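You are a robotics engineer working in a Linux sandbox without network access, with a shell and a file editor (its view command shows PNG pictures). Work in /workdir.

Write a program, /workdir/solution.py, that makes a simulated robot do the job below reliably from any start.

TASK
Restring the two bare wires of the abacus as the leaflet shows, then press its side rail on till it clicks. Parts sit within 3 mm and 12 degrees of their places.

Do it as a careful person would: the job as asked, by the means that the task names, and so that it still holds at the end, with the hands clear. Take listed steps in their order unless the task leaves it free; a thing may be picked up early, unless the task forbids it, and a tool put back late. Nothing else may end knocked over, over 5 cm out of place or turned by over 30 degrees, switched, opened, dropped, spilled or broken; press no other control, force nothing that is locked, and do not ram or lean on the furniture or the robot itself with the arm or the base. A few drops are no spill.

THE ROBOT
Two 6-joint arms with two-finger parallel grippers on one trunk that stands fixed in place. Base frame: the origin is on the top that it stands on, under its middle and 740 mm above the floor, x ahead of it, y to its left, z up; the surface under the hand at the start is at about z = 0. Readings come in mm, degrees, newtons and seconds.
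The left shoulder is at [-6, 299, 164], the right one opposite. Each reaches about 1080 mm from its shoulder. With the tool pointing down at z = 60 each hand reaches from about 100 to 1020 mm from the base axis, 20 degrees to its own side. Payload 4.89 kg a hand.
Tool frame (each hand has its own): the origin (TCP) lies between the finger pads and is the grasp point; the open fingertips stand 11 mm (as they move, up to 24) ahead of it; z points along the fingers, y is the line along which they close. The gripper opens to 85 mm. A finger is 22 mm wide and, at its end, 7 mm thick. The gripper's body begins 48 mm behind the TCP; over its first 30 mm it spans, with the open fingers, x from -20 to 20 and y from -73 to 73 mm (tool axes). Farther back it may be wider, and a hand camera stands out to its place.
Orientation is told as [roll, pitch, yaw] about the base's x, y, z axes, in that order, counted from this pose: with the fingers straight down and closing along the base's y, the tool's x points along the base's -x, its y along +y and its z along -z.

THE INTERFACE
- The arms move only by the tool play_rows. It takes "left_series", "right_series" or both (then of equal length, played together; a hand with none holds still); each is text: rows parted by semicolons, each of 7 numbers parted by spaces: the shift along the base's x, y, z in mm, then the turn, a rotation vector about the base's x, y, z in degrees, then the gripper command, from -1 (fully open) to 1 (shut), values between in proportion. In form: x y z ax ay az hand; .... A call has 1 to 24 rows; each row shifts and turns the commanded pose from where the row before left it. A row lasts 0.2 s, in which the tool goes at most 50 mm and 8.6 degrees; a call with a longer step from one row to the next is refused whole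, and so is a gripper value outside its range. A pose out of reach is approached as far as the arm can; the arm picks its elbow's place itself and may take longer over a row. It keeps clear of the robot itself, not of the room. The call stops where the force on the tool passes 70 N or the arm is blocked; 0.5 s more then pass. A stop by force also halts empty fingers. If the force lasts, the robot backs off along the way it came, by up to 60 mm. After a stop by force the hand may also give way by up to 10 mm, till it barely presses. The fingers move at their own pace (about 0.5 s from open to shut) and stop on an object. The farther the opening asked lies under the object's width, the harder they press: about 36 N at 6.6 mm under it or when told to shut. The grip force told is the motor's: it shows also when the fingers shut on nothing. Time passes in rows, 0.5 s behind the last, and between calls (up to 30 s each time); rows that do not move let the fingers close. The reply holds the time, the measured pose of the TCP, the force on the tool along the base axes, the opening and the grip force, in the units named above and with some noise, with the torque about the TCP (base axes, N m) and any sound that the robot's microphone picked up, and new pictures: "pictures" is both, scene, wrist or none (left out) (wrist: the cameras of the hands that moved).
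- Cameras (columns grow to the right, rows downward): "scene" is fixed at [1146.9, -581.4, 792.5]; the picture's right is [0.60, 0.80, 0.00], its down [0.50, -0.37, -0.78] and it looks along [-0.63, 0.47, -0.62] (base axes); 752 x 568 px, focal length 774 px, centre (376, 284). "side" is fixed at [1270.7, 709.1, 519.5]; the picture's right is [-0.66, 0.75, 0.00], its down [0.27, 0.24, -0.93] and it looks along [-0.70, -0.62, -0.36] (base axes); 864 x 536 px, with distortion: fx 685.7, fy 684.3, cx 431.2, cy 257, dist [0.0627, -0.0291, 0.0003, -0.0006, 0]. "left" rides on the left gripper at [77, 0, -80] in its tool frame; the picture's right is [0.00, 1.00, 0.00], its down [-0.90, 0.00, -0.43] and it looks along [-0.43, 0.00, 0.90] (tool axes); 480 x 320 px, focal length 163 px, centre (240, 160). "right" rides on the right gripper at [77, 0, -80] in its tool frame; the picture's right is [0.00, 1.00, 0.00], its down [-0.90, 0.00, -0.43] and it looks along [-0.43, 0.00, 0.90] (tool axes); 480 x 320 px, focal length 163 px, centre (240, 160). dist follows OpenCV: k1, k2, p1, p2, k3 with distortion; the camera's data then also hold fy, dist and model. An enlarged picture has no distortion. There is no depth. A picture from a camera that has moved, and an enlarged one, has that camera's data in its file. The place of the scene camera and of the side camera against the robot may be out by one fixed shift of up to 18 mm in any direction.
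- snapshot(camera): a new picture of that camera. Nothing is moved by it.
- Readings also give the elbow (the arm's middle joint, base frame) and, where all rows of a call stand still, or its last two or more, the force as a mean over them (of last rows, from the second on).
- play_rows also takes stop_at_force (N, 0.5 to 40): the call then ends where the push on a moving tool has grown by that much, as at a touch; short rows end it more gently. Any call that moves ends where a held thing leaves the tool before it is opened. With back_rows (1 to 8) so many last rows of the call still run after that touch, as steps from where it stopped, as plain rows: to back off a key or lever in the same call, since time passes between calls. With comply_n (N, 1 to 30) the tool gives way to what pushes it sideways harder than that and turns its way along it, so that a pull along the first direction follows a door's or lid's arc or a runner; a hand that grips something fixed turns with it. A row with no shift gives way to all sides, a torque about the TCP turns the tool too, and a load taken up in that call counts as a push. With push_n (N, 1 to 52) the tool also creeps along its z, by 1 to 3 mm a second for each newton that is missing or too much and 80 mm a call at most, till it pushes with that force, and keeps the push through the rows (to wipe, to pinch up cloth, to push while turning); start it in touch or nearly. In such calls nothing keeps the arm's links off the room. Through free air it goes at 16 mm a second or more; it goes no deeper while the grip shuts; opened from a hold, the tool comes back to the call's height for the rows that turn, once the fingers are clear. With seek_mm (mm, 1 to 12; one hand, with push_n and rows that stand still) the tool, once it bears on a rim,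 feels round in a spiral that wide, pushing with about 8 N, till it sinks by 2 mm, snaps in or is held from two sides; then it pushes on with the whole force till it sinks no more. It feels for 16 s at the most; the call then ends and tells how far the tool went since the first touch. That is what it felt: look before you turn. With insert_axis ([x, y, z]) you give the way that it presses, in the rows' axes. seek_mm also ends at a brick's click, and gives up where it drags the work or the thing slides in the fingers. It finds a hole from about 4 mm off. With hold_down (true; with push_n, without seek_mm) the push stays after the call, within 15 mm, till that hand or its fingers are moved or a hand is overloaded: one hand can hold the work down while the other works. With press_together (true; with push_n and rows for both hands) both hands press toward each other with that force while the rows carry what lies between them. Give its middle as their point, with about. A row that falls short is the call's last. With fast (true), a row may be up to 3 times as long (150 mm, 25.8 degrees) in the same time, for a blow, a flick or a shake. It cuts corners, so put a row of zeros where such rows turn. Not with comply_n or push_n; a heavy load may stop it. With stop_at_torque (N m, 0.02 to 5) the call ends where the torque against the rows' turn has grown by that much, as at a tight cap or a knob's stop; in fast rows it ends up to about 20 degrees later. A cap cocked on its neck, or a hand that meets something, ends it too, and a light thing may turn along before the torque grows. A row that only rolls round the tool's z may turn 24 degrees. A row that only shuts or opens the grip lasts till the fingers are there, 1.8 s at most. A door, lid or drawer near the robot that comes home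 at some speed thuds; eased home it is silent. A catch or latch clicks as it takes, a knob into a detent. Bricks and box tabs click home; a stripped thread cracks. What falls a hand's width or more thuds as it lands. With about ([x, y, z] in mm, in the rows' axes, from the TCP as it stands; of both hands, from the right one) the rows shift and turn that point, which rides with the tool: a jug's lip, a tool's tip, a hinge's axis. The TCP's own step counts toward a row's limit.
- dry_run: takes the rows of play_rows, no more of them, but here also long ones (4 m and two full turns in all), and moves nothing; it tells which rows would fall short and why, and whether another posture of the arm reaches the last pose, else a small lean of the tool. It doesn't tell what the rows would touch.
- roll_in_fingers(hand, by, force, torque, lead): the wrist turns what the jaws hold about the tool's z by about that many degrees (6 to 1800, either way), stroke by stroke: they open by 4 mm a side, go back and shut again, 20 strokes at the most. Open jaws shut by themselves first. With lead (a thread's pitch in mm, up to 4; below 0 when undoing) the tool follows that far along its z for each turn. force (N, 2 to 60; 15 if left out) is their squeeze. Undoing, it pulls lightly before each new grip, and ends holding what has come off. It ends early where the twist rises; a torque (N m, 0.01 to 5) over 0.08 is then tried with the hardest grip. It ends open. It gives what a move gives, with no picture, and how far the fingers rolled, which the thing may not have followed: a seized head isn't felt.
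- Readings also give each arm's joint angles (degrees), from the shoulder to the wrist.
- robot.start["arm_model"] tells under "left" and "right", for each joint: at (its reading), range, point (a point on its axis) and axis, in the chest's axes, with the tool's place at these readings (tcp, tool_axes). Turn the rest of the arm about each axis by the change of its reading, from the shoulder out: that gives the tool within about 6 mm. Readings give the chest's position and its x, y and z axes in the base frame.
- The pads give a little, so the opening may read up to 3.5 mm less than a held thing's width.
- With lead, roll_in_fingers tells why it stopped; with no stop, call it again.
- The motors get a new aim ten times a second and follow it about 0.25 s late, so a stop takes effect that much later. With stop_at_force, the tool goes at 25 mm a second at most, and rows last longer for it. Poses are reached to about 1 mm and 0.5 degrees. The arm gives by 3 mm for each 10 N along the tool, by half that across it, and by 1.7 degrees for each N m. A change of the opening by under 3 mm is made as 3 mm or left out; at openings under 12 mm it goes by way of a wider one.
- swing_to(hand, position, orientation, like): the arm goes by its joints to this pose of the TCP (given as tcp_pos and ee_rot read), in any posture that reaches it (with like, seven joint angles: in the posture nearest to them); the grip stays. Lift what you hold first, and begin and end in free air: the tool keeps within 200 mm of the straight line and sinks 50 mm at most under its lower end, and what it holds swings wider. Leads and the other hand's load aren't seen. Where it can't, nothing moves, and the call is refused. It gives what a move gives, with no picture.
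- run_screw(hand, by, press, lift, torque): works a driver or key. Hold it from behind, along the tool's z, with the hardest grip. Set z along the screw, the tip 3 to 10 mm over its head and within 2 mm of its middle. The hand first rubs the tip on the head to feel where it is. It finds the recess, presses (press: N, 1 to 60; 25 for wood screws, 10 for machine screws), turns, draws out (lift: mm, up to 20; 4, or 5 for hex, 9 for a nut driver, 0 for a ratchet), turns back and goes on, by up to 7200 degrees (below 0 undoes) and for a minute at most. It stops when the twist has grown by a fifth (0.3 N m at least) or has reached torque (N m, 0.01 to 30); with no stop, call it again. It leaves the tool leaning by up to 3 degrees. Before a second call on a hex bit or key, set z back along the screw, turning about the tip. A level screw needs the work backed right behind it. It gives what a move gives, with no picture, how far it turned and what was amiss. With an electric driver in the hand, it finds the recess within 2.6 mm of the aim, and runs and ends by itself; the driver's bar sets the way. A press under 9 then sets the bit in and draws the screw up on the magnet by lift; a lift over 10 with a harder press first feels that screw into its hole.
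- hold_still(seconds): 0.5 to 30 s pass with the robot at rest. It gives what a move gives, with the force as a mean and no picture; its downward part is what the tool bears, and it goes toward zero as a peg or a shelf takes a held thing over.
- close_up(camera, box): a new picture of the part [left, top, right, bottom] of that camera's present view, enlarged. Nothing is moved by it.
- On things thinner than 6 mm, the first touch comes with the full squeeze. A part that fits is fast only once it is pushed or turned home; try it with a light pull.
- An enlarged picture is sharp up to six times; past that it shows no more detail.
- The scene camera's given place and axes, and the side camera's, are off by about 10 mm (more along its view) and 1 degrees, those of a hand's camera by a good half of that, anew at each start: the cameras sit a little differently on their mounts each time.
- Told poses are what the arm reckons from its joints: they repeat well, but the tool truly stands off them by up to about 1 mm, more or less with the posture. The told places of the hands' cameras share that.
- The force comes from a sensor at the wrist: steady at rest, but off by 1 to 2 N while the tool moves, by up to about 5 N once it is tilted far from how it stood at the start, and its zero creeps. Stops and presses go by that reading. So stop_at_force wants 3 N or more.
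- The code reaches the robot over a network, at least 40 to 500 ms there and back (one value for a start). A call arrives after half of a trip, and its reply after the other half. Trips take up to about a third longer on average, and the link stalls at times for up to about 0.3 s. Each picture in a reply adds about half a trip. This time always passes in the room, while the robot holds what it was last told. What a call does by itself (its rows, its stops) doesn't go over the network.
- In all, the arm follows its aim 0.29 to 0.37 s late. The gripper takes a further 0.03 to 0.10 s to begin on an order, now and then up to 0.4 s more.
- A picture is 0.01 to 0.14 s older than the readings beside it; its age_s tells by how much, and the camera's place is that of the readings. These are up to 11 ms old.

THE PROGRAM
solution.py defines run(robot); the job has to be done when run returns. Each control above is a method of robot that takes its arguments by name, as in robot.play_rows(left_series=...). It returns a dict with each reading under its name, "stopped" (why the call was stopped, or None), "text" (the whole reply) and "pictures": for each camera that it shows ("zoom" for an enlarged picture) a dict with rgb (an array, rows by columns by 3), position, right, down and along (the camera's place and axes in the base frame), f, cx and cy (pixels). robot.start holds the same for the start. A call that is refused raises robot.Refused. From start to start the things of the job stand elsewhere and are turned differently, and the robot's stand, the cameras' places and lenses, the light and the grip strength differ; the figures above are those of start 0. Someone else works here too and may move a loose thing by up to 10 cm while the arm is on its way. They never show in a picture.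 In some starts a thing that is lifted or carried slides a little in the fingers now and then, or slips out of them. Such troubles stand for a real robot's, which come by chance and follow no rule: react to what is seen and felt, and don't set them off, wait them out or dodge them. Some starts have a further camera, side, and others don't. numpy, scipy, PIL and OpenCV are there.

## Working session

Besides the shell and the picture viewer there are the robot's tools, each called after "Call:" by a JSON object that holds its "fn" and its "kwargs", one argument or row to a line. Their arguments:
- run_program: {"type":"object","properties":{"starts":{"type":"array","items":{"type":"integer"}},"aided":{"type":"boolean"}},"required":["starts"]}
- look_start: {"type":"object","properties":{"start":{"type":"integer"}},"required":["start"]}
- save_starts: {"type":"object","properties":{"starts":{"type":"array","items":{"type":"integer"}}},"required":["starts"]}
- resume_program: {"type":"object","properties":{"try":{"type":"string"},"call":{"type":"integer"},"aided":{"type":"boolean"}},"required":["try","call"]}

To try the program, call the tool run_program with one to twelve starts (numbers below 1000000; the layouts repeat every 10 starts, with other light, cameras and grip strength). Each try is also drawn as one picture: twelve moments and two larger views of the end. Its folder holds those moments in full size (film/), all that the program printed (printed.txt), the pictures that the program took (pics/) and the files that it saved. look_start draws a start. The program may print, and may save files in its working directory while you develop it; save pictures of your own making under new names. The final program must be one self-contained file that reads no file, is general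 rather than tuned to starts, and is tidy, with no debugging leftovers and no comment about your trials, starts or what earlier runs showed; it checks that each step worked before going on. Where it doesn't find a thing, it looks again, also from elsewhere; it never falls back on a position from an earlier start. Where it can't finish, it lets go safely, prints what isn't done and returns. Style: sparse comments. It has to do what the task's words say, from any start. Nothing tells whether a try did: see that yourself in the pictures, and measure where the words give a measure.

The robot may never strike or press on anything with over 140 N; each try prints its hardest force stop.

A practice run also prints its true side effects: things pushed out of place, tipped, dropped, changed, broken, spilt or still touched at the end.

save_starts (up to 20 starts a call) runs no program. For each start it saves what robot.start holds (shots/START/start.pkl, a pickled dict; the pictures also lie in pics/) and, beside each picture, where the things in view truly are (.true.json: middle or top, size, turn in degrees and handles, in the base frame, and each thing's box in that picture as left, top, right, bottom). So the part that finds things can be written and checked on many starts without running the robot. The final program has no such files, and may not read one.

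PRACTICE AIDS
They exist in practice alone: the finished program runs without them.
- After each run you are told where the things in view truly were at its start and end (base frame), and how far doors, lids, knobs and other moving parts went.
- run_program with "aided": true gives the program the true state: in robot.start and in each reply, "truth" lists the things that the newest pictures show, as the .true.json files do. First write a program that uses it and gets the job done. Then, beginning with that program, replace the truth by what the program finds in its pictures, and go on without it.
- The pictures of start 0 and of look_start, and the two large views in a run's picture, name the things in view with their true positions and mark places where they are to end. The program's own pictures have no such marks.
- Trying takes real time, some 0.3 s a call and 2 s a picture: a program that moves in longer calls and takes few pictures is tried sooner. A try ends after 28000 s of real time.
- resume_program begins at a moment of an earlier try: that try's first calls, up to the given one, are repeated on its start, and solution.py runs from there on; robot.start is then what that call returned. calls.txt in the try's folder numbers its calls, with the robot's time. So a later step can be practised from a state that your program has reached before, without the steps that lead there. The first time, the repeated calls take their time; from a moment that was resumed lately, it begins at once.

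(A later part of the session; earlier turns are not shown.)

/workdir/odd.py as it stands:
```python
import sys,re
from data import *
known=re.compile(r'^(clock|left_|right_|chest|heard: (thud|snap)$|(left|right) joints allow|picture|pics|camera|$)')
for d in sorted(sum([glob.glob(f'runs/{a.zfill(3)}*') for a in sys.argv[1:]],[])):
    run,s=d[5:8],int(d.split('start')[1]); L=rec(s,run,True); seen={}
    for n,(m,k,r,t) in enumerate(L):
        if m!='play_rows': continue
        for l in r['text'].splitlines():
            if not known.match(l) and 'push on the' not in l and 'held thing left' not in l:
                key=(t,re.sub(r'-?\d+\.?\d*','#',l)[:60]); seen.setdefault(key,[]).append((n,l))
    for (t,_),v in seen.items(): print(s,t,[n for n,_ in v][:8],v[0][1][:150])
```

Call:
{"fn": "run_program", "kwargs": {
  "starts": [133,143,153,134,144,138,148,131,135,136,137,139]
}}

```text
start 133: the program ran to its end; ended at 705 s after 461 calls; force stops 0; side effects: none; picture: runs/036_start133/film.png
truly, at the start (base frame, mm): light abacus bead middle [493.0, -336.0, 16.0], turned 90.0 degrees; light abacus bead middle [559.0, -338.0, 16.0], turned 90.0 degrees; light abacus bead middle [485.0, 172.0, 16.0], turned -99.0 degrees; light abacus bead middle [440.0, -541.0, 6.0], turned 65.0 degrees; dark abacus bead middle [494.0, -452.0, 16.0], turned 90.0 degrees; dark abacus bead middle [599.0, 56.0, 16.0], turned -89.0 degrees; light abacus bead middle [557.0, -394.0, 16.0], turned 90.0 degrees; light abacus bead middle [619.0, -199.0, 6.0], turned -51.0 degrees; light abacus bead middle [486.0, 85.0, 16.0], turned 90.0 degrees; light abacus bead middle [494.0, -394.0, 16.0], turned 90.0 degrees; light abacus bead middle [624.0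, -395.0, 16.0], turned 90.0 degrees; dark abacus bead middle [610.0, 102.0, 16.0], turned 132.0 degrees; dark abacus bead middle [556.0, -453.0, 16.0], turned 90.0 degrees; light abacus bead middle [677.0, 154.0, 11.0], turned -84.0 degrees; abacus side rail middle [544.0, 303.0, 12.0], turned 163.0 degrees; open abacus frame middle [505.0, -120.0, 100.0], turned 90.0 degrees
truly, at the end (base frame, mm): light abacus bead middle [505.0, -120.0, 48.0], turned 90.0 degrees; light abacus bead middle [505.0, -120.0, 72.0], turned 90.0 degrees; light abacus bead middle [505.0, -89.0, 36.0], turned -67.0 degrees; light abacus bead middle [505.0, -120.0, 60.0], turned 68.0 degrees; dark abacus bead middle [505.0, -120.0, 95.0], turned 90.0 degrees; dark abacus bead middle [505.0, -90.0, 48.0], turned -90.0 degrees; light abacus bead middle [505.0, -120.0, 107.0], turned 90.0 degrees; light abacus bead middle [505.0, -121.0, 143.0], turned -91.0 degrees; light abacus bead middle [506.0, -120.0, 131.0], turned 110.0 degrees; light abacus bead middle [505.0, -120.0, 36.0], turned 91.0 degrees; light abacus bead middle [506.0, -120.0, 119.0], turned 91.0 degrees; dark abacus bead middle [505.0, -89.0, 60.0], turned 129.0 degrees; dark abacus bead middle [505.0, -120.0, 84.0], turned 91.0 degrees; light abacus bead middle [505.0, -89.0, 72.0], turned -142.0 degrees; abacus side rail middle [505.0, -120.0, 182.0], turned 90.0 degrees
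Trying again: the step does not show as done
The abacus is strung and its rail is on.

start 143: the program ran to its end; ended at 578 s after 400 calls; force stops 0; side effects: none; picture: runs/036_start143/film.png
truly, at the start (base frame, mm): light abacus bead middle [493.0, -336.0, 16.0], turned 90.0 degrees; light abacus bead middle [559.0, -338.0, 16.0], turned 90.0 degrees; light abacus bead middle [485.0, 172.0, 16.0], turned -99.0 degrees; light abacus bead middle [440.0, -541.0, 6.0], turned 65.0 degrees; dark abacus bead middle [494.0, -452.0, 16.0], turned 90.0 degrees; dark abacus bead middle [599.0, 56.0, 16.0], turned -89.0 degrees; light abacus bead middle [557.0, -394.0, 16.0], turned 90.0 degrees; light abacus bead middle [619.0, -199.0, 6.0], turned -51.0 degrees; light abacus bead middle [486.0, 85.0, 16.0], turned 90.0 degrees; light abacus bead middle [494.0, -394.0, 16.0], turned 90.0 degrees; light abacus bead middle [624.0, -395.0, 16.0], turned 90.0 degrees; dark abacus bead middle [610.0, 102.0, 16.0], turned 132.0 degrees; dark abacus bead middle [556.0, -453.0, 16.0], turned 90.0 degrees; light abacus bead middle [677.0, 154.0, 11.0], turned -84.0 degrees; abacus side rail middle [544.0, 303.0, 12.0], turned 163.0 degrees; open abacus frame middle [505.0, -120.0, 100.0], turned 90.0 degrees
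truly, at the end (base frame, mm): light abacus bead middle [505.0, -120.0, 60.0], turned 91.0 degrees; light abacus bead middle [504.0, -120.0, 143.0], turned 91.0 degrees; light abacus bead middle [505.0, -120.0, 119.0], turned -107.0 degrees; light abacus bead middle [505.0, -121.0, 48.0], turned 72.0 degrees; dark abacus bead middle [504.0, -120.0, 84.0], turned 89.0 degrees; dark abacus bead middle [505.0, -90.0, 48.0], turned -90.0 degrees; light abacus bead middle [504.0, -90.0, 36.0], turned 90.0 degrees; light abacus bead middle [504.0, -121.0, 107.0], turned -92.0 degrees; light abacus bead middle [505.0, -120.0, 72.0], turned 99.0 degrees; light abacus bead middle [505.0, -121.0, 36.0], turned 90.0 degrees; light abacus bead middle [504.0, -120.0, 131.0], turned 90.0 degrees; dark abacus bead middle [504.0, -89.0, 60.0], turned 129.0 degrees; dark abacus bead middle [505.0, -121.0, 95.0], turned 88.0 degrees; light abacus bead middle [505.0, -89.0, 72.0], turned -152.0 degrees; abacus side rail middle [505.0, -120.0, 182.0], turned 90.0 degrees
The abacus is strung and its rail is on.

start 153: the program ran to its end; ended at 766 s after 467 calls; force stops 0; side effects: none; picture: runs/036_start153/film.png
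truly, at the start (base frame, mm): light abacus bead middle [493.0, -336.0, 16.0], turned 90.0 degrees; light abacus bead middle [559.0, -338.0, 16.0], turned 90.0 degrees; light abacus bead middle [485.0, 172.0, 16.0], turned -99.0 degrees; light abacus bead middle [440.0, -541.0, 6.0], turned 65.0 degrees; dark abacus bead middle [494.0, -452.0, 16.0], turned 90.0 degrees; dark abacus bead middle [599.0, 56.0, 16.0], turned -89.0 degrees; light abacus bead middle [557.0, -394.0, 16.0], turned 90.0 degrees; light abacus bead middle [619.0, -199.0, 6.0], turned -51.0 degrees; light abacus bead middle [486.0, 85.0, 16.0], turned 90.0 degrees; light abacus bead middle [494.0, -394.0, 16.0], turned 90.0 degrees; light abacus bead middle [624.0, -395.0, 16.0], turned 90.0 degrees; dark abacus bead middle [610.0, 102.0, 16.0], turned 132.0 degrees; dark abacus bead middle [556.0, -453.0, 16.0], turned 90.0 degrees; light abacus bead middle [677.0, 154.0, 11.0], turned -84.0 degrees; abacus side rail middle [544.0, 303.0, 12.0], turned 163.0 degrees; open abacus frame middle [505.0, -120.0, 100.0], turned 90.0 degrees
truly, at the end (base frame, mm): light abacus bead middle [505.0, -120.0, 48.0], turned 90.0 degrees; light abacus bead middle [504.0, -120.0, 60.0], turned 90.0 degrees; light abacus bead middle [505.0, -90.0, 36.0], turned -110.0 degrees; light abacus bead middle [505.0, -120.0, 107.0], turned 64.0 degrees; dark abacus bead middle [505.0, -121.0, 84.0], turned 90.0 degrees; dark abacus bead middle [504.0, -89.0, 48.0], turned -89.0 degrees; light abacus bead middle [505.0, -120.0, 72.0], turned 92.0 degrees; light abacus bead middle [505.0, -120.0, 143.0], turned -92.0 degrees; light abacus bead middle [505.0, -120.0, 131.0], turned 109.0 degrees; light abacus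 bead middle [505.0, -120.0, 36.0], turned 90.0 degrees; light abacus bead middle [504.0, -120.0, 119.0], turned 91.0 degrees; dark abacus bead middle [505.0, -89.0, 60.0], turned 130.0 degrees; dark abacus bead middle [505.0, -120.0, 95.0], turned 89.0 degrees; light abacus bead middle [505.0, -89.0, 72.0], turned -145.0 degrees; abacus side rail middle [505.0, -120.0, 182.0], turned 90.0 degrees
Trying again: the rail sits askew in the fingers
The abacus is strung and its rail is on.

start 134: the program ran to its end; ended at 602 s after 391 calls; force stops 0; side effects: none; picture: runs/036_start134/film.png
truly, at the start (base frame, mm): light abacus bead middle [493.0, -336.0, 16.0], turned 90.0 degrees; light abacus bead middle [559.0, -338.0, 16.0], turned 90.0 degrees; light abacus bead middle [504.0, 122.0, 16.0], turned 155.0 degrees; light abacus bead middle [417.0, -522.0, 6.0], turned -131.0 degrees; dark abacus bead middle [472.0, -452.0, 16.0], turned 61.0 degrees; dark abacus bead middle [592.0, 60.0, 6.0], turned 107.0 degrees; light abacus bead middle [557.0, -394.0, 16.0], turned 90.0 degrees; light abacus bead middle [425.0, -186.0, 6.0], turned 152.0 degrees; light abacus bead middle [547.0, 69.0, 11.0], turned -56.0 degrees; light abacus bead middle [494.0, -394.0, 16.0], turned 90.0 degrees; light abacus bead middle [624.0, -395.0, 16.0], turned 90.0 degrees; dark abacus bead middle [596.0, 159.0, 16.0], turned 86.0 degrees; dark abacus bead middle [556.0, -453.0, 16.0], turned 90.0 degrees; light abacus bead middle [680.0, -47.0, 6.0], turned 149.0 degrees; abacus side rail middle [630.0, 291.0, 16.0], turned 138.0 degrees; open abacus frame middle [505.0, -120.0, 100.0], turned 90.0 degrees
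truly, at the end (base frame, mm): light abacus bead middle [505.0, -120.0, 36.0], turned 91.0 degrees; light abacus bead middle [506.0, -120.0, 72.0], turned 88.0 degrees; light abacus bead middle [505.0, -120.0, 131.0], turned 163.0 degrees; light abacus bead middle [505.0, -120.0, 60.0], turned -122.0 degrees; dark abacus bead middle [506.0, -120.0, 84.0], turned 77.0 degrees; dark abacus bead middle [505.0, -89.0, 60.0], turned 36.0 degrees; light abacus bead middle [505.0, -121.0, 107.0], turned 90.0 degrees; light abacus bead middle [505.0, -89.0, 36.0], turned 172.0 degrees; light abacus bead middle [505.0, -89.0, 72.0], turned 28.0 degrees; light abacus bead middle [506.0, -120.0, 48.0], turned 94.0 degrees; light abacus bead middle [504.0, -120.0, 119.0], turned 91.0 degrees; dark abacus bead middle [505.0, -89.0, 48.0], turned 81.0 degrees; dark abacus bead middle [505.0, -121.0, 95.0], turned 91.0 degrees; light abacus bead middle [505.0, -121.0, 143.0], turned 158.0 degrees; abacus side rail middle [505.0, -120.0, 182.0], turned 90.0 degrees
The abacus is strung and its rail is on.

start 144: the program ran to its end; ended at 649 s after 442 calls; force stops 0; side effects: none; picture: runs/036_start144/film.png
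truly, at the start (base frame, mm): light abacus bead middle [493.0, -336.0, 16.0], turned 90.0 degrees; light abacus bead middle [559.0, -338.0, 16.0], turned 90.0 degrees; light abacus bead middle [504.0, 122.0, 16.0], turned 155.0 degrees; light abacus bead middle [417.0, -522.0, 6.0], turned -131.0 degrees; dark abacus bead middle [472.0, -452.0, 16.0], turned 61.0 degrees; dark abacus bead middle [592.0, 60.0, 6.0], turned 107.0 degrees; light abacus bead middle [557.0, -394.0, 16.0], turned 90.0 degrees; light abacus bead middle [425.0, -186.0, 6.0], turned 152.0 degrees; light abacus bead middle [547.0, 69.0, 11.0], turned -56.0 degrees; light abacus bead middle [494.0, -394.0, 16.0], turned 90.0 degrees; light abacus bead middle [624.0, -395.0, 16.0], turned 90.0 degrees; dark abacus bead middle [596.0, 159.0, 16.0], turned 86.0 degrees; dark abacus bead middle [556.0, -453.0, 16.0], turned 90.0 degrees; light abacus bead middle [680.0, -47.0, 6.0], turned 149.0 degrees; abacus side rail middle [630.0, 291.0, 16.0], turned 138.0 degrees; open abacus frame middle [505.0, -120.0, 100.0], turned 90.0 degrees
truly, at the end (base frame, mm): light abacus bead middle [505.0, -120.0, 72.0], turned 90.0 degrees; light abacus bead middle [504.0, -120.0, 143.0], turned 90.0 degrees; light abacus bead middle [505.0, -120.0, 119.0], turned 160.0 degrees; light abacus bead middle [505.0, -120.0, 48.0], turned -123.0 degrees; dark abacus bead middle [505.0, -121.0, 84.0], turned 94.0 degrees; dark abacus bead middle [505.0, -90.0, 60.0], turned 22.0 degrees; light abacus bead middle [504.0, -89.0, 36.0], turned 90.0 degrees; light abacus bead middle [506.0, -120.0, 60.0], turned 147.0 degrees; light abacus bead middle [505.0, -120.0, 107.0], turned 27.0 degrees; light abacus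 bead middle [505.0, -121.0, 36.0], turned 91.0 degrees; light abacus bead middle [505.0, -120.0, 131.0], turned 88.0 degrees; dark abacus bead middle [505.0, -90.0, 48.0], turned 90.0 degrees; dark abacus bead middle [505.0, -121.0, 95.0], turned 91.0 degrees; light abacus bead middle [505.0, -90.0, 72.0], turned 174.0 degrees; abacus side rail middle [505.0, -120.0, 182.0], turned 90.0 degrees
Trying again: a bead is not where it was
The abacus is strung and its rail is on.

start 138: the program ran to its end; ended at 620 s after 420 calls; force stops 0; side effects: none; picture: runs/036_start138/film.png
truly, at the start (base frame, mm): light abacus bead middle [493.0, -86.0, 16.0], turned 90.0 degrees; light abacus bead middle [559.0, -88.0, 16.0], turned 90.0 degrees; light abacus bead middle [514.0, 411.0, 16.0], turned -100.0 degrees; light abacus bead middle [391.0, -281.0, 6.0], turned -22.0 degrees; dark abacus bead middle [474.0, -187.0, 16.0], turned 34.0 degrees; dark abacus bead middle [590.0, 329.0, 16.0], turned -81.0 degrees; light abacus bead middle [557.0, -144.0, 16.0], turned 90.0 degrees; light abacus bead middle [664.0, 2.0, 6.0], turned 123.0 degrees; light abacus bead middle [486.0, 335.0, 16.0], turned 90.0 degrees; light abacus bead middle [494.0, -144.0, 16.0], turned 90.0 degrees; light abacus bead middle [624.0, -145.0, 16.0], turned 90.0 degrees; dark abacus bead middle [590.0, 393.0, 16.0], turned 90.0 degrees; dark abacus bead middle [556.0, -203.0, 16.0], turned 90.0 degrees; light abacus bead middle [674.0, 425.0, 10.0], turned 110.0 degrees; abacus side rail middle [583.0, 547.0, 8.0], turned -177.0 degrees; open abacus frame middle [505.0, 130.0, 100.0], turned 90.0 degrees
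truly, at the end (base frame, mm): light abacus bead middle [505.0, 130.0, 60.0], turned 113.0 degrees; light abacus bead middle [505.0, 130.0, 72.0], turned 91.0 degrees; light abacus bead middle [505.0, 130.0, 36.0], turned -116.0 degrees; light abacus bead middle [505.0, 129.0, 143.0], turned -25.0 degrees; dark abacus bead middle [505.0, 129.0, 95.0], turned 21.0 degrees; dark abacus bead middle [505.0, 130.0, 84.0], turned -72.0 degrees; light abacus bead middle [505.0, 129.0, 131.0], turned 90.0 degrees; light abacus bead middle [505.0, 130.0, 119.0], turned 112.0 degrees; light abacus bead middle [505.0, 130.0, 48.0], turned 109.0 degrees; light abacus bead middle [505.0, 129.0, 107.0], turned 91.0 degrees; light abacus bead middle [505.0, 160.0, 36.0], turned 91.0 degrees; dark abacus bead middle [505.0, 160.0, 48.0], turned 89.0 degrees; dark abacus bead middle [505.0, 161.0, 60.0], turned 92.0 degrees; light abacus bead middle [505.0, 161.0, 72.0], turned -161.0 degrees; abacus side rail middle [505.0, 130.0, 182.0], turned -90.0 degrees; noodle machine crank middle [276.0, -594.0, 187.0], turned to 0.0 degrees (shut 0.0, open 360.0)
truly, parts that move: noodle machine crank turns from 0 (shut) to 360 (open) degrees: 0 at the start, 0 to 0 on the way, 0 at the end
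Trying again: a bead is not where it was
The abacus is strung and its rail is on.

start 148: the program ran to its end; ended at 776 s after 501 calls; force stops 0; side effects: none; picture: runs/036_start148/film.png
truly, at the start (base frame, mm): light abacus bead middle [493.0, -86.0, 16.0], turned 90.0 degrees; light abacus bead middle [559.0, -88.0, 16.0], turned 90.0 degrees; light abacus bead middle [514.0, 411.0, 16.0], turned -100.0 degrees; light abacus bead middle [391.0, -281.0, 6.0], turned -22.0 degrees; dark abacus bead middle [474.0, -187.0, 16.0], turned 34.0 degrees; dark abacus bead middle [590.0, 329.0, 16.0], turned -81.0 degrees; light abacus bead middle [557.0, -144.0, 16.0], turned 90.0 degrees; light abacus bead middle [664.0, 2.0, 6.0], turned 123.0 degrees; light abacus bead middle [486.0, 335.0, 16.0], turned 90.0 degrees; light abacus bead middle [494.0, -144.0, 16.0], turned 90.0 degrees; light abacus bead middle [624.0, -145.0, 16.0], turned 90.0 degrees; dark abacus bead middle [590.0, 393.0, 16.0], turned 90.0 degrees; dark abacus bead middle [556.0, -203.0, 16.0], turned 90.0 degrees; light abacus bead middle [674.0, 425.0, 10.0], turned 110.0 degrees; abacus side rail middle [583.0, 547.0, 8.0], turned -177.0 degrees; open abacus frame middle [505.0, 130.0, 100.0], turned 90.0 degrees
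truly, at the end (base frame, mm): light abacus bead middle [505.0, 131.0, 60.0], turned 89.0 degrees; light abacus bead middle [505.0, 131.0, 72.0], turned 90.0 degrees; light abacus bead middle [505.0, 131.0, 36.0], turned -115.0 degrees; light abacus bead middle [505.0, 161.0, 36.0], turned -24.0 degrees; dark abacus bead middle [505.0, 131.0, 95.0], turned 22.0 degrees; dark abacus bead middle [505.0, 131.0, 84.0], turned -68.0 degrees; light abacus bead middle [505.0, 130.0, 131.0], turned 91.0 degrees; light abacus bead middle [505.0, 130.0, 119.0], turned 115.0 degrees; light abacus bead middle [505.0, 131.0, 48.0], turned 99.0 degrees; light abacus bead middle [505.0, 130.0, 107.0], turned 87.0 degrees; light abacus bead middle [505.0, 130.0, 143.0], turned 88.0 degrees; dark abacus bead middle [504.0, 161.0, 48.0], turned 91.0 degrees; dark abacus bead middle [504.0, 161.0, 60.0], turned 91.0 degrees; light abacus bead middle [505.0, 161.0, 72.0], turned 127.0 degrees; abacus side rail middle [505.0, 130.0, 182.0], turned -90.0 degrees; noodle machine crank middle [276.0, -594.0, 187.0], turned to 0.0 degrees (shut 0.0, open 360.0)
truly, parts that move: noodle machine crank turns from 0 (shut) to 360 (open) degrees: 0 at the start, 0 to 0 on the way, 0 at the end
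Trying again: the grip missed
Trying again: the step does not show as done
Trying again: the grip missed
The abacus is strung and its rail is on.

start 131: the program ran to its end; ended at 573 s after 385 calls; force stops 0; side effects: none; picture: runs/036_start131/film.png
truly, at the start (base frame, mm): light abacus bead middle [493.0, -136.0, 16.0], turned 90.0 degrees; light abacus bead middle [559.0, -138.0, 16.0], turned 90.0 degrees; light abacus bead middle [467.0, 336.0, 16.0], turned -73.0 degrees; light abacus bead middle [656.0, -369.0, 6.0], turned 69.0 degrees; dark abacus bead middle [494.0, -251.0, 16.0], turned 90.0 degrees; dark abacus bead middle [496.0, 242.0, 6.0], turned 170.0 degrees; light abacus bead middle [557.0, -194.0, 16.0], turned 90.0 degrees; light abacus bead middle [429.0, -182.0, 16.0], turned 16.0 degrees; light abacus bead middle [486.0, 285.0, 16.0], turned 90.0 degrees; light abacus bead middle [494.0, -194.0, 16.0], turned 90.0 degrees; light abacus bead middle [624.0, -195.0, 16.0], turned 90.0 degrees; dark abacus bead middle [624.0, 404.0, 16.0], turned -97.0 degrees; dark abacus bead middle [556.0, -253.0, 16.0], turned 90.0 degrees; light abacus bead middle [669.0, 209.0, 6.0], turned 3.0 degrees; abacus side rail middle [506.0, 493.0, 17.0], turned 126.0 degrees; open abacus frame middle [505.0, 80.0, 100.0], turned 90.0 degrees
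truly, at the end (base frame, mm): light abacus bead middle [505.0, 81.0, 48.0], turned 96.0 degrees; light abacus bead middle [505.0, 80.0, 60.0], turned 115.0 degrees; light abacus bead middle [505.0, 80.0, 131.0], turned -67.0 degrees; light abacus bead middle [505.0, 111.0, 72.0], turned 76.0 degrees; dark abacus bead middle [504.0, 81.0, 95.0], turned 89.0 degrees; dark abacus bead middle [505.0, 112.0, 60.0], turned -87.0 degrees; light abacus bead middle [504.0, 80.0, 72.0], turned 89.0 degrees; light abacus bead middle [505.0, 80.0, 107.0], turned 19.0 degrees; light abacus bead middle [504.0, 80.0, 143.0], turned 115.0 degrees; light abacus bead middle [505.0, 81.0, 36.0], turned 92.0 degrees; light abacus bead middle [505.0, 81.0, 119.0], turned 90.0 degrees; dark abacus bead middle [504.0, 112.0, 48.0], turned -104.0 degrees; dark abacus bead middle [505.0, 81.0, 84.0], turned 88.0 degrees; light abacus bead middle [505.0, 112.0, 36.0], turned 8.0 degrees; abacus side rail middle [505.0, 80.0, 182.0], turned 90.0 degrees; noodle machine crank middle [276.0, -644.0, 187.0], turned to 0.0 degrees (shut 0.0, open 360.0)
truly, parts that move: noodle machine crank turns from 0 (shut) to 360 (open) degrees: 0 at the start, 0 to 0 on the way, 0 at the end
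The abacus is strung and its rail is on.

start 135: the program ran to its end; ended at 603 s after 377 calls; force stops 0; side effects: none; picture: runs/036_start135/film.png
truly, at the start (base frame, mm): light abacus bead middle [493.0, -136.0, 16.0], turned 90.0 degrees; light abacus bead middle [559.0, -138.0, 16.0], turned 90.0 degrees; light abacus bead middle [499.0, 352.0, 16.0], turned 139.0 degrees; light abacus bead middle [531.0, -370.0, 6.0], turned -85.0 degrees; dark abacus bead middle [472.0, -236.0, 16.0], turned -15.0 degrees; dark abacus bead middle [535.0, 259.0, 16.0], turned 73.0 degrees; light abacus bead middle [557.0, -194.0, 16.0], turned 90.0 degrees; light abacus bead middle [670.0, -2.0, 6.0], turned 150.0 degrees; light abacus bead middle [494.0, 285.0, 16.0], turned 92.0 degrees; light abacus bead middle [494.0, -194.0, 16.0], turned 90.0 degrees; light abacus bead middle [624.0, -195.0, 16.0], turned 90.0 degrees; dark abacus bead middle [596.0, 346.0, 16.0], turned 92.0 degrees; dark abacus bead middle [556.0, -253.0, 16.0], turned 90.0 degrees; light abacus bead middle [648.0, 529.0, 6.0], turned 12.0 degrees; abacus side rail middle [427.0, 379.0, 18.0], turned 84.0 degrees; open abacus frame middle [505.0, 80.0, 100.0], turned 90.0 degrees
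truly, at the end (base frame, mm): light abacus bead middle [505.0, 80.0, 36.0], turned 88.0 degrees; light abacus bead middle [505.0, 80.0, 48.0], turned 88.0 degrees; light abacus bead middle [505.0, 79.0, 119.0], turned 142.0 degrees; light abacus bead middle [506.0, 111.0, 36.0], turned -77.0 degrees; dark abacus bead middle [505.0, 80.0, 84.0], turned -33.0 degrees; dark abacus bead middle [505.0, 111.0, 60.0], turned 60.0 degrees; light abacus bead middle [505.0, 79.0, 72.0], turned 89.0 degrees; light abacus bead middle [505.0, 80.0, 143.0], turned 163.0 degrees; light abacus bead middle [505.0, 80.0, 131.0], turned 94.0 degrees; light abacus bead middle [505.0, 80.0, 60.0], turned 91.0 degrees; light abacus bead middle [506.0, 80.0, 107.0], turned 91.0 degrees; dark abacus bead middle [505.0, 111.0, 48.0], turned 94.0 degrees; dark abacus bead middle [505.0, 80.0, 95.0], turned 89.0 degrees; light abacus bead middle [505.0, 111.0, 72.0], turned 28.0 degrees; abacus side rail middle [505.0, 80.0, 182.0], turned 90.0 degrees; noodle machine crank middle [276.0, -644.0, 187.0], turned to 0.0 degrees (shut 0.0, open 360.0)
truly, parts that move: noodle machine crank turns from 0 (shut) to 360 (open) degrees: 0 at the start, 0 to 0 on the way, 0 at the end
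The abacus is strung and its rail is on.

start 136: the program ran to its end; ended at 662 s after 410 calls; force stops 0; side effects: none; picture: runs/036_start136/film.png
truly, at the start (base frame, mm): light abacus bead middle [493.0, -336.0, 16.0], turned 90.0 degrees; light abacus bead middle [559.0, -338.0, 16.0], turned 90.0 degrees; light abacus bead middle [485.0, 123.0, 16.0], turned -12.0 degrees; light abacus bead middle [703.0, -341.0, 6.0], turned -30.0 degrees; dark abacus bead middle [494.0, -451.0, 16.0], turned 90.0 degrees; dark abacus bead middle [581.0, 59.0, 6.0], turned 24.0 degrees; light abacus bead middle [557.0, -394.0, 16.0], turned 90.0 degrees; light abacus bead middle [432.0, -411.0, 16.0], turned 8.0 degrees; light abacus bead middle [493.0, 77.0, 16.0], turned 31.0 degrees; light abacus bead middle [494.0, -394.0, 16.0], turned 90.0 degrees; light abacus bead middle [624.0, -395.0, 16.0], turned 90.0 degrees; dark abacus bead middle [592.0, 161.0, 16.0], turned 91.0 degrees; dark abacus bead middle [567.0, -438.0, 16.0], turned 126.0 degrees; light abacus bead middle [430.0, 226.0, 16.0], turned 5.0 degrees; abacus side rail middle [576.0, 319.0, 15.0], turned 89.0 degrees; noodle machine crank middle [276.0, -844.0, 187.0], turned to 0.0 degrees (shut 0.0, open 360.0)
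truly, at the end (base frame, mm): light abacus bead middle [506.0, -120.0, 60.0], turned 92.0 degrees; light abacus bead middle [505.0, -120.0, 72.0], turned 92.0 degrees; light abacus bead middle [505.0, -120.0, 119.0], turned -18.0 degrees; light abacus bead middle [505.0, -89.0, 72.0], turned -7.0 degrees; dark abacus bead middle [505.0, -120.0, 84.0], turned 92.0 degrees; dark abacus bead middle [505.0, -89.0, 60.0], turned -50.0 degrees; light abacus bead middle [505.0, -120.0, 143.0], turned 90.0 degrees; light abacus bead middle [505.0, -119.0, 48.0], turned 39.0 degrees; light abacus bead middle [505.0, -120.0, 131.0], turned 63.0 degrees; light abacus bead middle [505.0, -120.0, 36.0], turned 91.0 degrees; light abacus bead middle [505.0, -120.0, 107.0], turned 91.0 degrees; dark abacus bead middle [504.0, -89.0, 48.0], turned 127.0 degrees; dark abacus bead middle [506.0, -120.0, 95.0], turned 105.0 degrees; light abacus bead middle [505.0, -89.0, 36.0], turned 1.0 degrees; abacus side rail middle [505.0, -120.0, 182.0], turned 90.0 degrees
truly, parts that move: noodle machine crank turns from 0 (shut) to 360 (open) degrees: 0 at the start, 0 to 0 on the way, 0 at the end
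Trying again: a bead is not where it was
The abacus is strung and its rail is on.

start 137: the program ran to its end; ended at 726 s after 367 calls; force stops 0; side effects: none; picture: runs/036_start137/film.png
truly, at the start (base frame, mm): light abacus bead middle [493.0, -336.0, 16.0], turned 90.0 degrees; light abacus bead middle [559.0, -338.0, 16.0], turned 90.0 degrees; light abacus bead middle [510.0, 126.0, 16.0], turned 10.0 degrees; light abacus bead middle [412.0, -420.0, 16.0], turned 81.0 degrees; dark abacus bead middle [494.0, -451.0, 16.0], turned 90.0 degrees; dark abacus bead middle [530.0, 62.0, 16.0], turned 55.0 degrees; light abacus bead middle [557.0, -394.0, 16.0], turned 90.0 degrees; light abacus bead middle [433.0, -365.0, 16.0], turned 7.0 degrees; light abacus bead middle [601.0, 38.0, 6.0], turned 140.0 degrees; light abacus bead middle [494.0, -394.0, 16.0], turned 90.0 degrees; light abacus bead middle [624.0, -395.0, 16.0], turned 90.0 degrees; dark abacus bead middle [610.0, 151.0, 16.0], turned -28.0 degrees; dark abacus bead middle [556.0, -453.0, 16.0], turned 90.0 degrees; light abacus bead middle [685.0, -96.0, 6.0], turned 180.0 degrees; abacus side rail middle [523.0, 234.0, 23.0], turned -163.0 degrees; open abacus frame middle [505.0, -120.0, 100.0], turned 90.0 degrees
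truly, at the end (base frame, mm): light abacus bead middle [505.0, -119.0, 60.0], turned 88.0 degrees; light abacus bead middle [505.0, -120.0, 119.0], turned 92.0 degrees; light abacus bead middle [505.0, -89.0, 36.0], turned 27.0 degrees; light abacus bead middle [505.0, -119.0, 48.0], turned 66.0 degrees; dark abacus bead middle [505.0, -119.0, 84.0], turned 89.0 degrees; dark abacus bead middle [505.0, -89.0, 60.0], turned 23.0 degrees; light abacus bead middle [505.0, -119.0, 107.0], turned 93.0 degrees; light abacus bead middle [505.0, -120.0, 72.0], turned 12.0 degrees; light abacus bead middle [505.0, -89.0, 72.0], turned 59.0 degrees; light abacus bead middle [505.0, -119.0, 36.0], turned 90.0 degrees; light abacus bead middle [505.0, -120.0, 131.0], turned 92.0 degrees; dark abacus bead middle [505.0, -89.0, 48.0], turned -14.0 degrees; dark abacus bead middle [505.0, -119.0, 95.0], turned 89.0 degrees; light abacus bead middle [505.0, -119.0, 143.0], turned 179.0 degrees; abacus side rail middle [505.0, -120.0, 182.0], turned -90.0 degrees
The abacus is strung and its rail is on.

start 139: the program ran to its end; ended at 574 s after 374 calls; force stops 0; side effects: none; picture: runs/036_start139/film.png
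truly, at the start (base frame, mm): light abacus bead middle [493.0, -336.0, 16.0], turned 90.0 degrees; light abacus bead middle [559.0, -338.0, 16.0], turned 90.0 degrees; light abacus bead middle [473.0, 149.0, 16.0], turned 171.0 degrees; light abacus bead middle [664.0, -471.0, 16.0], turned -111.0 degrees; dark abacus bead middle [494.0, -451.0, 16.0], turned 90.0 degrees; dark abacus bead middle [600.0, 29.0, 6.0], turned -7.0 degrees; light abacus bead middle [557.0, -394.0, 16.0], turned 90.0 degrees; light abacus bead middle [634.0, -240.0, 6.0], turned 23.0 degrees; light abacus bead middle [557.0, 89.0, 16.0], turned 150.0 degrees; light abacus bead middle [494.0, -394.0, 16.0], turned 90.0 degrees; light abacus bead middle [624.0, -395.0, 16.0], turned 90.0 degrees; dark abacus bead middle [623.0, 155.0, 16.0], turned 78.0 degrees; dark abacus bead middle [556.0, -453.0, 16.0], turned 90.0 degrees; light abacus bead middle [702.0, 29.0, 6.0], turned 104.0 degrees; abacus side rail middle [509.0, 318.0, 17.0], turned -109.0 degrees; open abacus frame middle [505.0, -120.0, 100.0], turned 90.0 degrees
truly, at the end (base frame, mm): light abacus bead middle [505.0, -121.0, 48.0], turned 90.0 degrees; light abacus bead middle [505.0, -120.0, 72.0], turned 92.0 degrees; light abacus bead middle [505.0, -120.0, 143.0], turned 164.0 degrees; light abacus bead middle [504.0, -120.0, 131.0], turned -113.0 degrees; dark abacus bead middle [505.0, -120.0, 95.0], turned 90.0 degrees; dark abacus bead middle [505.0, -89.0, 48.0], turned 7.0 degrees; light abacus bead middle [504.0, -120.0, 60.0], turned 86.0 degrees; light abacus bead middle [505.0, -121.0, 119.0], turned 24.0 degrees; light abacus bead middle [505.0, -90.0, 36.0], turned 163.0 degrees; light abacus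 bead middle [505.0, -120.0, 36.0], turned 90.0 degrees; light abacus bead middle [505.0, -121.0, 107.0], turned 82.0 degrees; dark abacus bead middle [505.0, -89.0, 60.0], turned 61.0 degrees; dark abacus bead middle [504.0, -120.0, 84.0], turned 90.0 degrees; light abacus bead middle [505.0, -89.0, 72.0], turned 106.0 degrees; abacus side rail middle [505.0, -120.0, 182.0], turned -90.0 degrees
The abacus is strung and its rail is on.
```

```bash
cd /workdir; for s in 133 148; do echo == $s; grep -B9 -A3 -E "does not show|grip missed" runs/036_start$s/dbg.txt | sed "s/\[('.*//" | cut -c1-125; done; echo == 153;  sed -n '/STEP lay/,$p' runs/036_start153/dbg.txt | sed "s/\[('.*//" | cut -c1-110 | head -9; python3 odd.py 036 | grep -i -E "leant|short|blocked" | cut -c1-170
```

```text
== 133
  wires [-0.23 -0.82 -0.    0.02] [0.84 0.43]
  held [1.16 1.25 1.94] [ 0.    0.25 -0.  ] 1.0 22.3
  settled [-0.23 -0.11  0.4 ] [ 0.04 -0.2  -0.1 ]
  lowered 12.3 [ 1.4  0.3 -0.9]  True
  held [0.1  0.18 1.22] [-0.    0.17 -0.  ] 1.0 22.0
  settled [-0.09 -0.22  0.3 ] [ 0.07 -0.1  -0.1 ]
  lowered 7.8 [1.1 0.6 0.7]  True
  rail [ 503.6 -120.9  187.7] [-2.1  1.9 88.8] 0.74
  rail on [10.2  2.4]
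Trying again: the step does not show as done
survey [ 5.05016629e+02 -1.19574561e+02 -4.12076465e-02  9.00180609e+01] 1.0 [ 5.76e+02 -7.14e+02  0.00e+00 -6.00e-01] 0.25 
  rail [ 502.6 -120.2  188. ] [-2.   1.8 89.3] 0.82
  rail on [10.5  2.6]
== 148
  insert True [  0.3  -0.3 -19. ] [-0.8  0.9  0.2] 24.4
  count 1.0
STEP str 0 9
  raw [ 390.5 -280.5    6.2] tilt 2
  sight light [ 390.5 -280.5    6.1] tilt 0 share 1.00 last 1.00
  raw [ 389.3 -280.5   11.1] tilt 2
  sight light [ 386.6 -280.4   16. ] tilt 0 share 0.94 last 0.94
  plan left 0 [ 0. -0.  0.] [ 0.   0.  19.3]
  grip [ 0.6 -0.2  0.6] 15.6 [-0.6  0.5  0. ]
Trying again: the grip missed
survey [ 5.05477832e+02  1.30682286e+02 -4.76720534e-02  8.99806486e+01] 1.0 [582. 540.   0.   3.] 0.95 
  count 0.0
  raw [ 623.6 -144.8   16.8] tilt 5
--
  raw [588.9 393.1  19.7] tilt 2
  sight dark [590.8 393.   16. ] tilt 0 share 0.89 last 0.99
  plan left 0 [ 0. -0.  0.] [ 0.   0.  19.3]
  grip [0.3 0.6 0.1] 24.4 [-0.9  0.   0.3]
  wires [-0.1  -0.22 -0.    0.03] [1.   0.92]
  held [-0.63  0.54  0.  ] 0.88 24.4
  settled [0.3  0.25 0.3 ]
  insert True [ -0.5   0.2 -19.1] [-0.6  0.4  0.1] 24.4
  count 0.19
Trying again: the step does not show as done
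survey [ 5.05619291e+02  1.30593291e+02 -5.10610726e-02  9.00480070e+01] 1.0 [582. 540.   0.   3.] 0.95 
  count 1.0
STEP str 1 2
--
  plan left 5 [ 0. -0.  0.] [ 6.   0.  19.3]
  grip [-0.1 -0.4 -0.4] 22.8 [-0.7  0.3  0.1]
  lay [-0.    0.24  0.97] [632.3 239.3   8. ]
  raw [631.7 238.1   6.2] tilt 2
  sight light [631.8 238.    6.1] tilt 0 share 1.00 last 1.00
  raw [631.  238.2   9.1] tilt 1
  sight light [632.6 238.2   6.1] tilt 0 share 0.93 last 0.99
  plan left 0 [ 0. -0.  0.] [ 0.   0.  19.3]
  grip [ 0.8 -0.   0.3] 15.6 [-0.6  0.5 -0.1]
Trying again: the grip missed
survey [ 5.05204653e+02  1.30796528e+02 -5.22266901e-02  9.00493891e+01] 1.0 [582. 540.   0.   3.] 0.95 
  count 0.0
  raw [602.6 162.3   6.6] tilt 1
== 153
STEP lay
gauge left [-0.05  0.35  0.06 -2.14  0.21 -1.26] [ 5.0466e+02 -1.2046e+02 -3.0000e-02  9.0080e+01] [0.96 0.87 
  rail [543.7 303.1  13.3] [-26.8  -0.3 -16.7] 0.72
  plan left -17 [-0. -0.  0.] [-55.   -0.   19.5]
  close 0.6666666666666666
  grip [ 0.7 -0.4  1.3] 22.8 [-0.6 -0.2  2.7]
Trying again: the rail sits askew in the fingers
  lay [ 0. -0.  1.] [ 407.  -111.8   10.9]
survey [ 5.05236781e+02 -1.20520386e+02 -5.42652336e-03  9.00964478e+01] 1.0 [ 408. -112.    0.  -90.] 0.98 
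135 pick [318, 320] the left upper arm leant on something, up to 5 N
138 pick [346, 349] the left upper arm leant on something, up to 4 N
148 pick [383] the left upper arm leant on something, up to 5 N
```

```bash
cd /workdir && ls && wc -l src/*.py && cat build.py
```

```text
build.py
calls.py
cl.py
data.py
devlib.py
drop_rail.py
e1.py
e2.py
e3.py
e4.py
e5.py
ed.py
flip.py
held.py
lib.py
m11.pkl
mk_maps.py
mk_sv.py
mont.py
mounts.pkl
mounts2.pkl
odd.py
pics
probe.py
probe_lift.py
probe_thread.py
rec.py
resume.py
runs
shots
slips.py
solution.py
src
start0
stats.py
sv.py
t_123.py
t_b2.py
t_b3.py
t_bead.py
t_c.py
t_c2.py
t_cal.py
t_col.py
t_fine.py
t_g.py
t_g2.py
t_g3.py
t_g4.py
t_g5.py
t_g6.py
t_glare.py
t_h.py
t_leaf.py
t_m.py
t_m2.py
t_m3.py
t_map.py
t_mos.py
t_plan.py
t_r.py
t_r2.py
t_rail.py
t_rv.py
t_s.py
t_s2.py
t_s3.py
t_s4.py
t_shape.py
t_side.py
t_v.py
t_v2.py
v
yoff.py
  151 src/10_geom.py
   98 src/15_hand.py
   68 src/20_edges.py
   74 src/30_beads.py
   35 src/35_frame.py
   75 src/36_solids.py
  144 src/37_rail.py
  152 src/40_map.py
  203 src/50_plan.py
  538 src/60_job.py
 1538 total
import glob,sys,re
s='\n\n'.join(open(f).read().strip('\n')+'\n' for f in sorted(glob.glob('src/*.py')))
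open('lib.py','w').write(s)
if 'final' in sys.argv:
    s=''.join(l for l in s.splitlines(True) if not l.rstrip().endswith('# DEBUG') and 'self.robot.tag =' not in l).rstrip()+'\n'
if len(sys.argv)>1:
    open('solution.py','w').write(s+''.join('\n\n'+open(f).read() for f in sys.argv[1:] if f!='final'))
```

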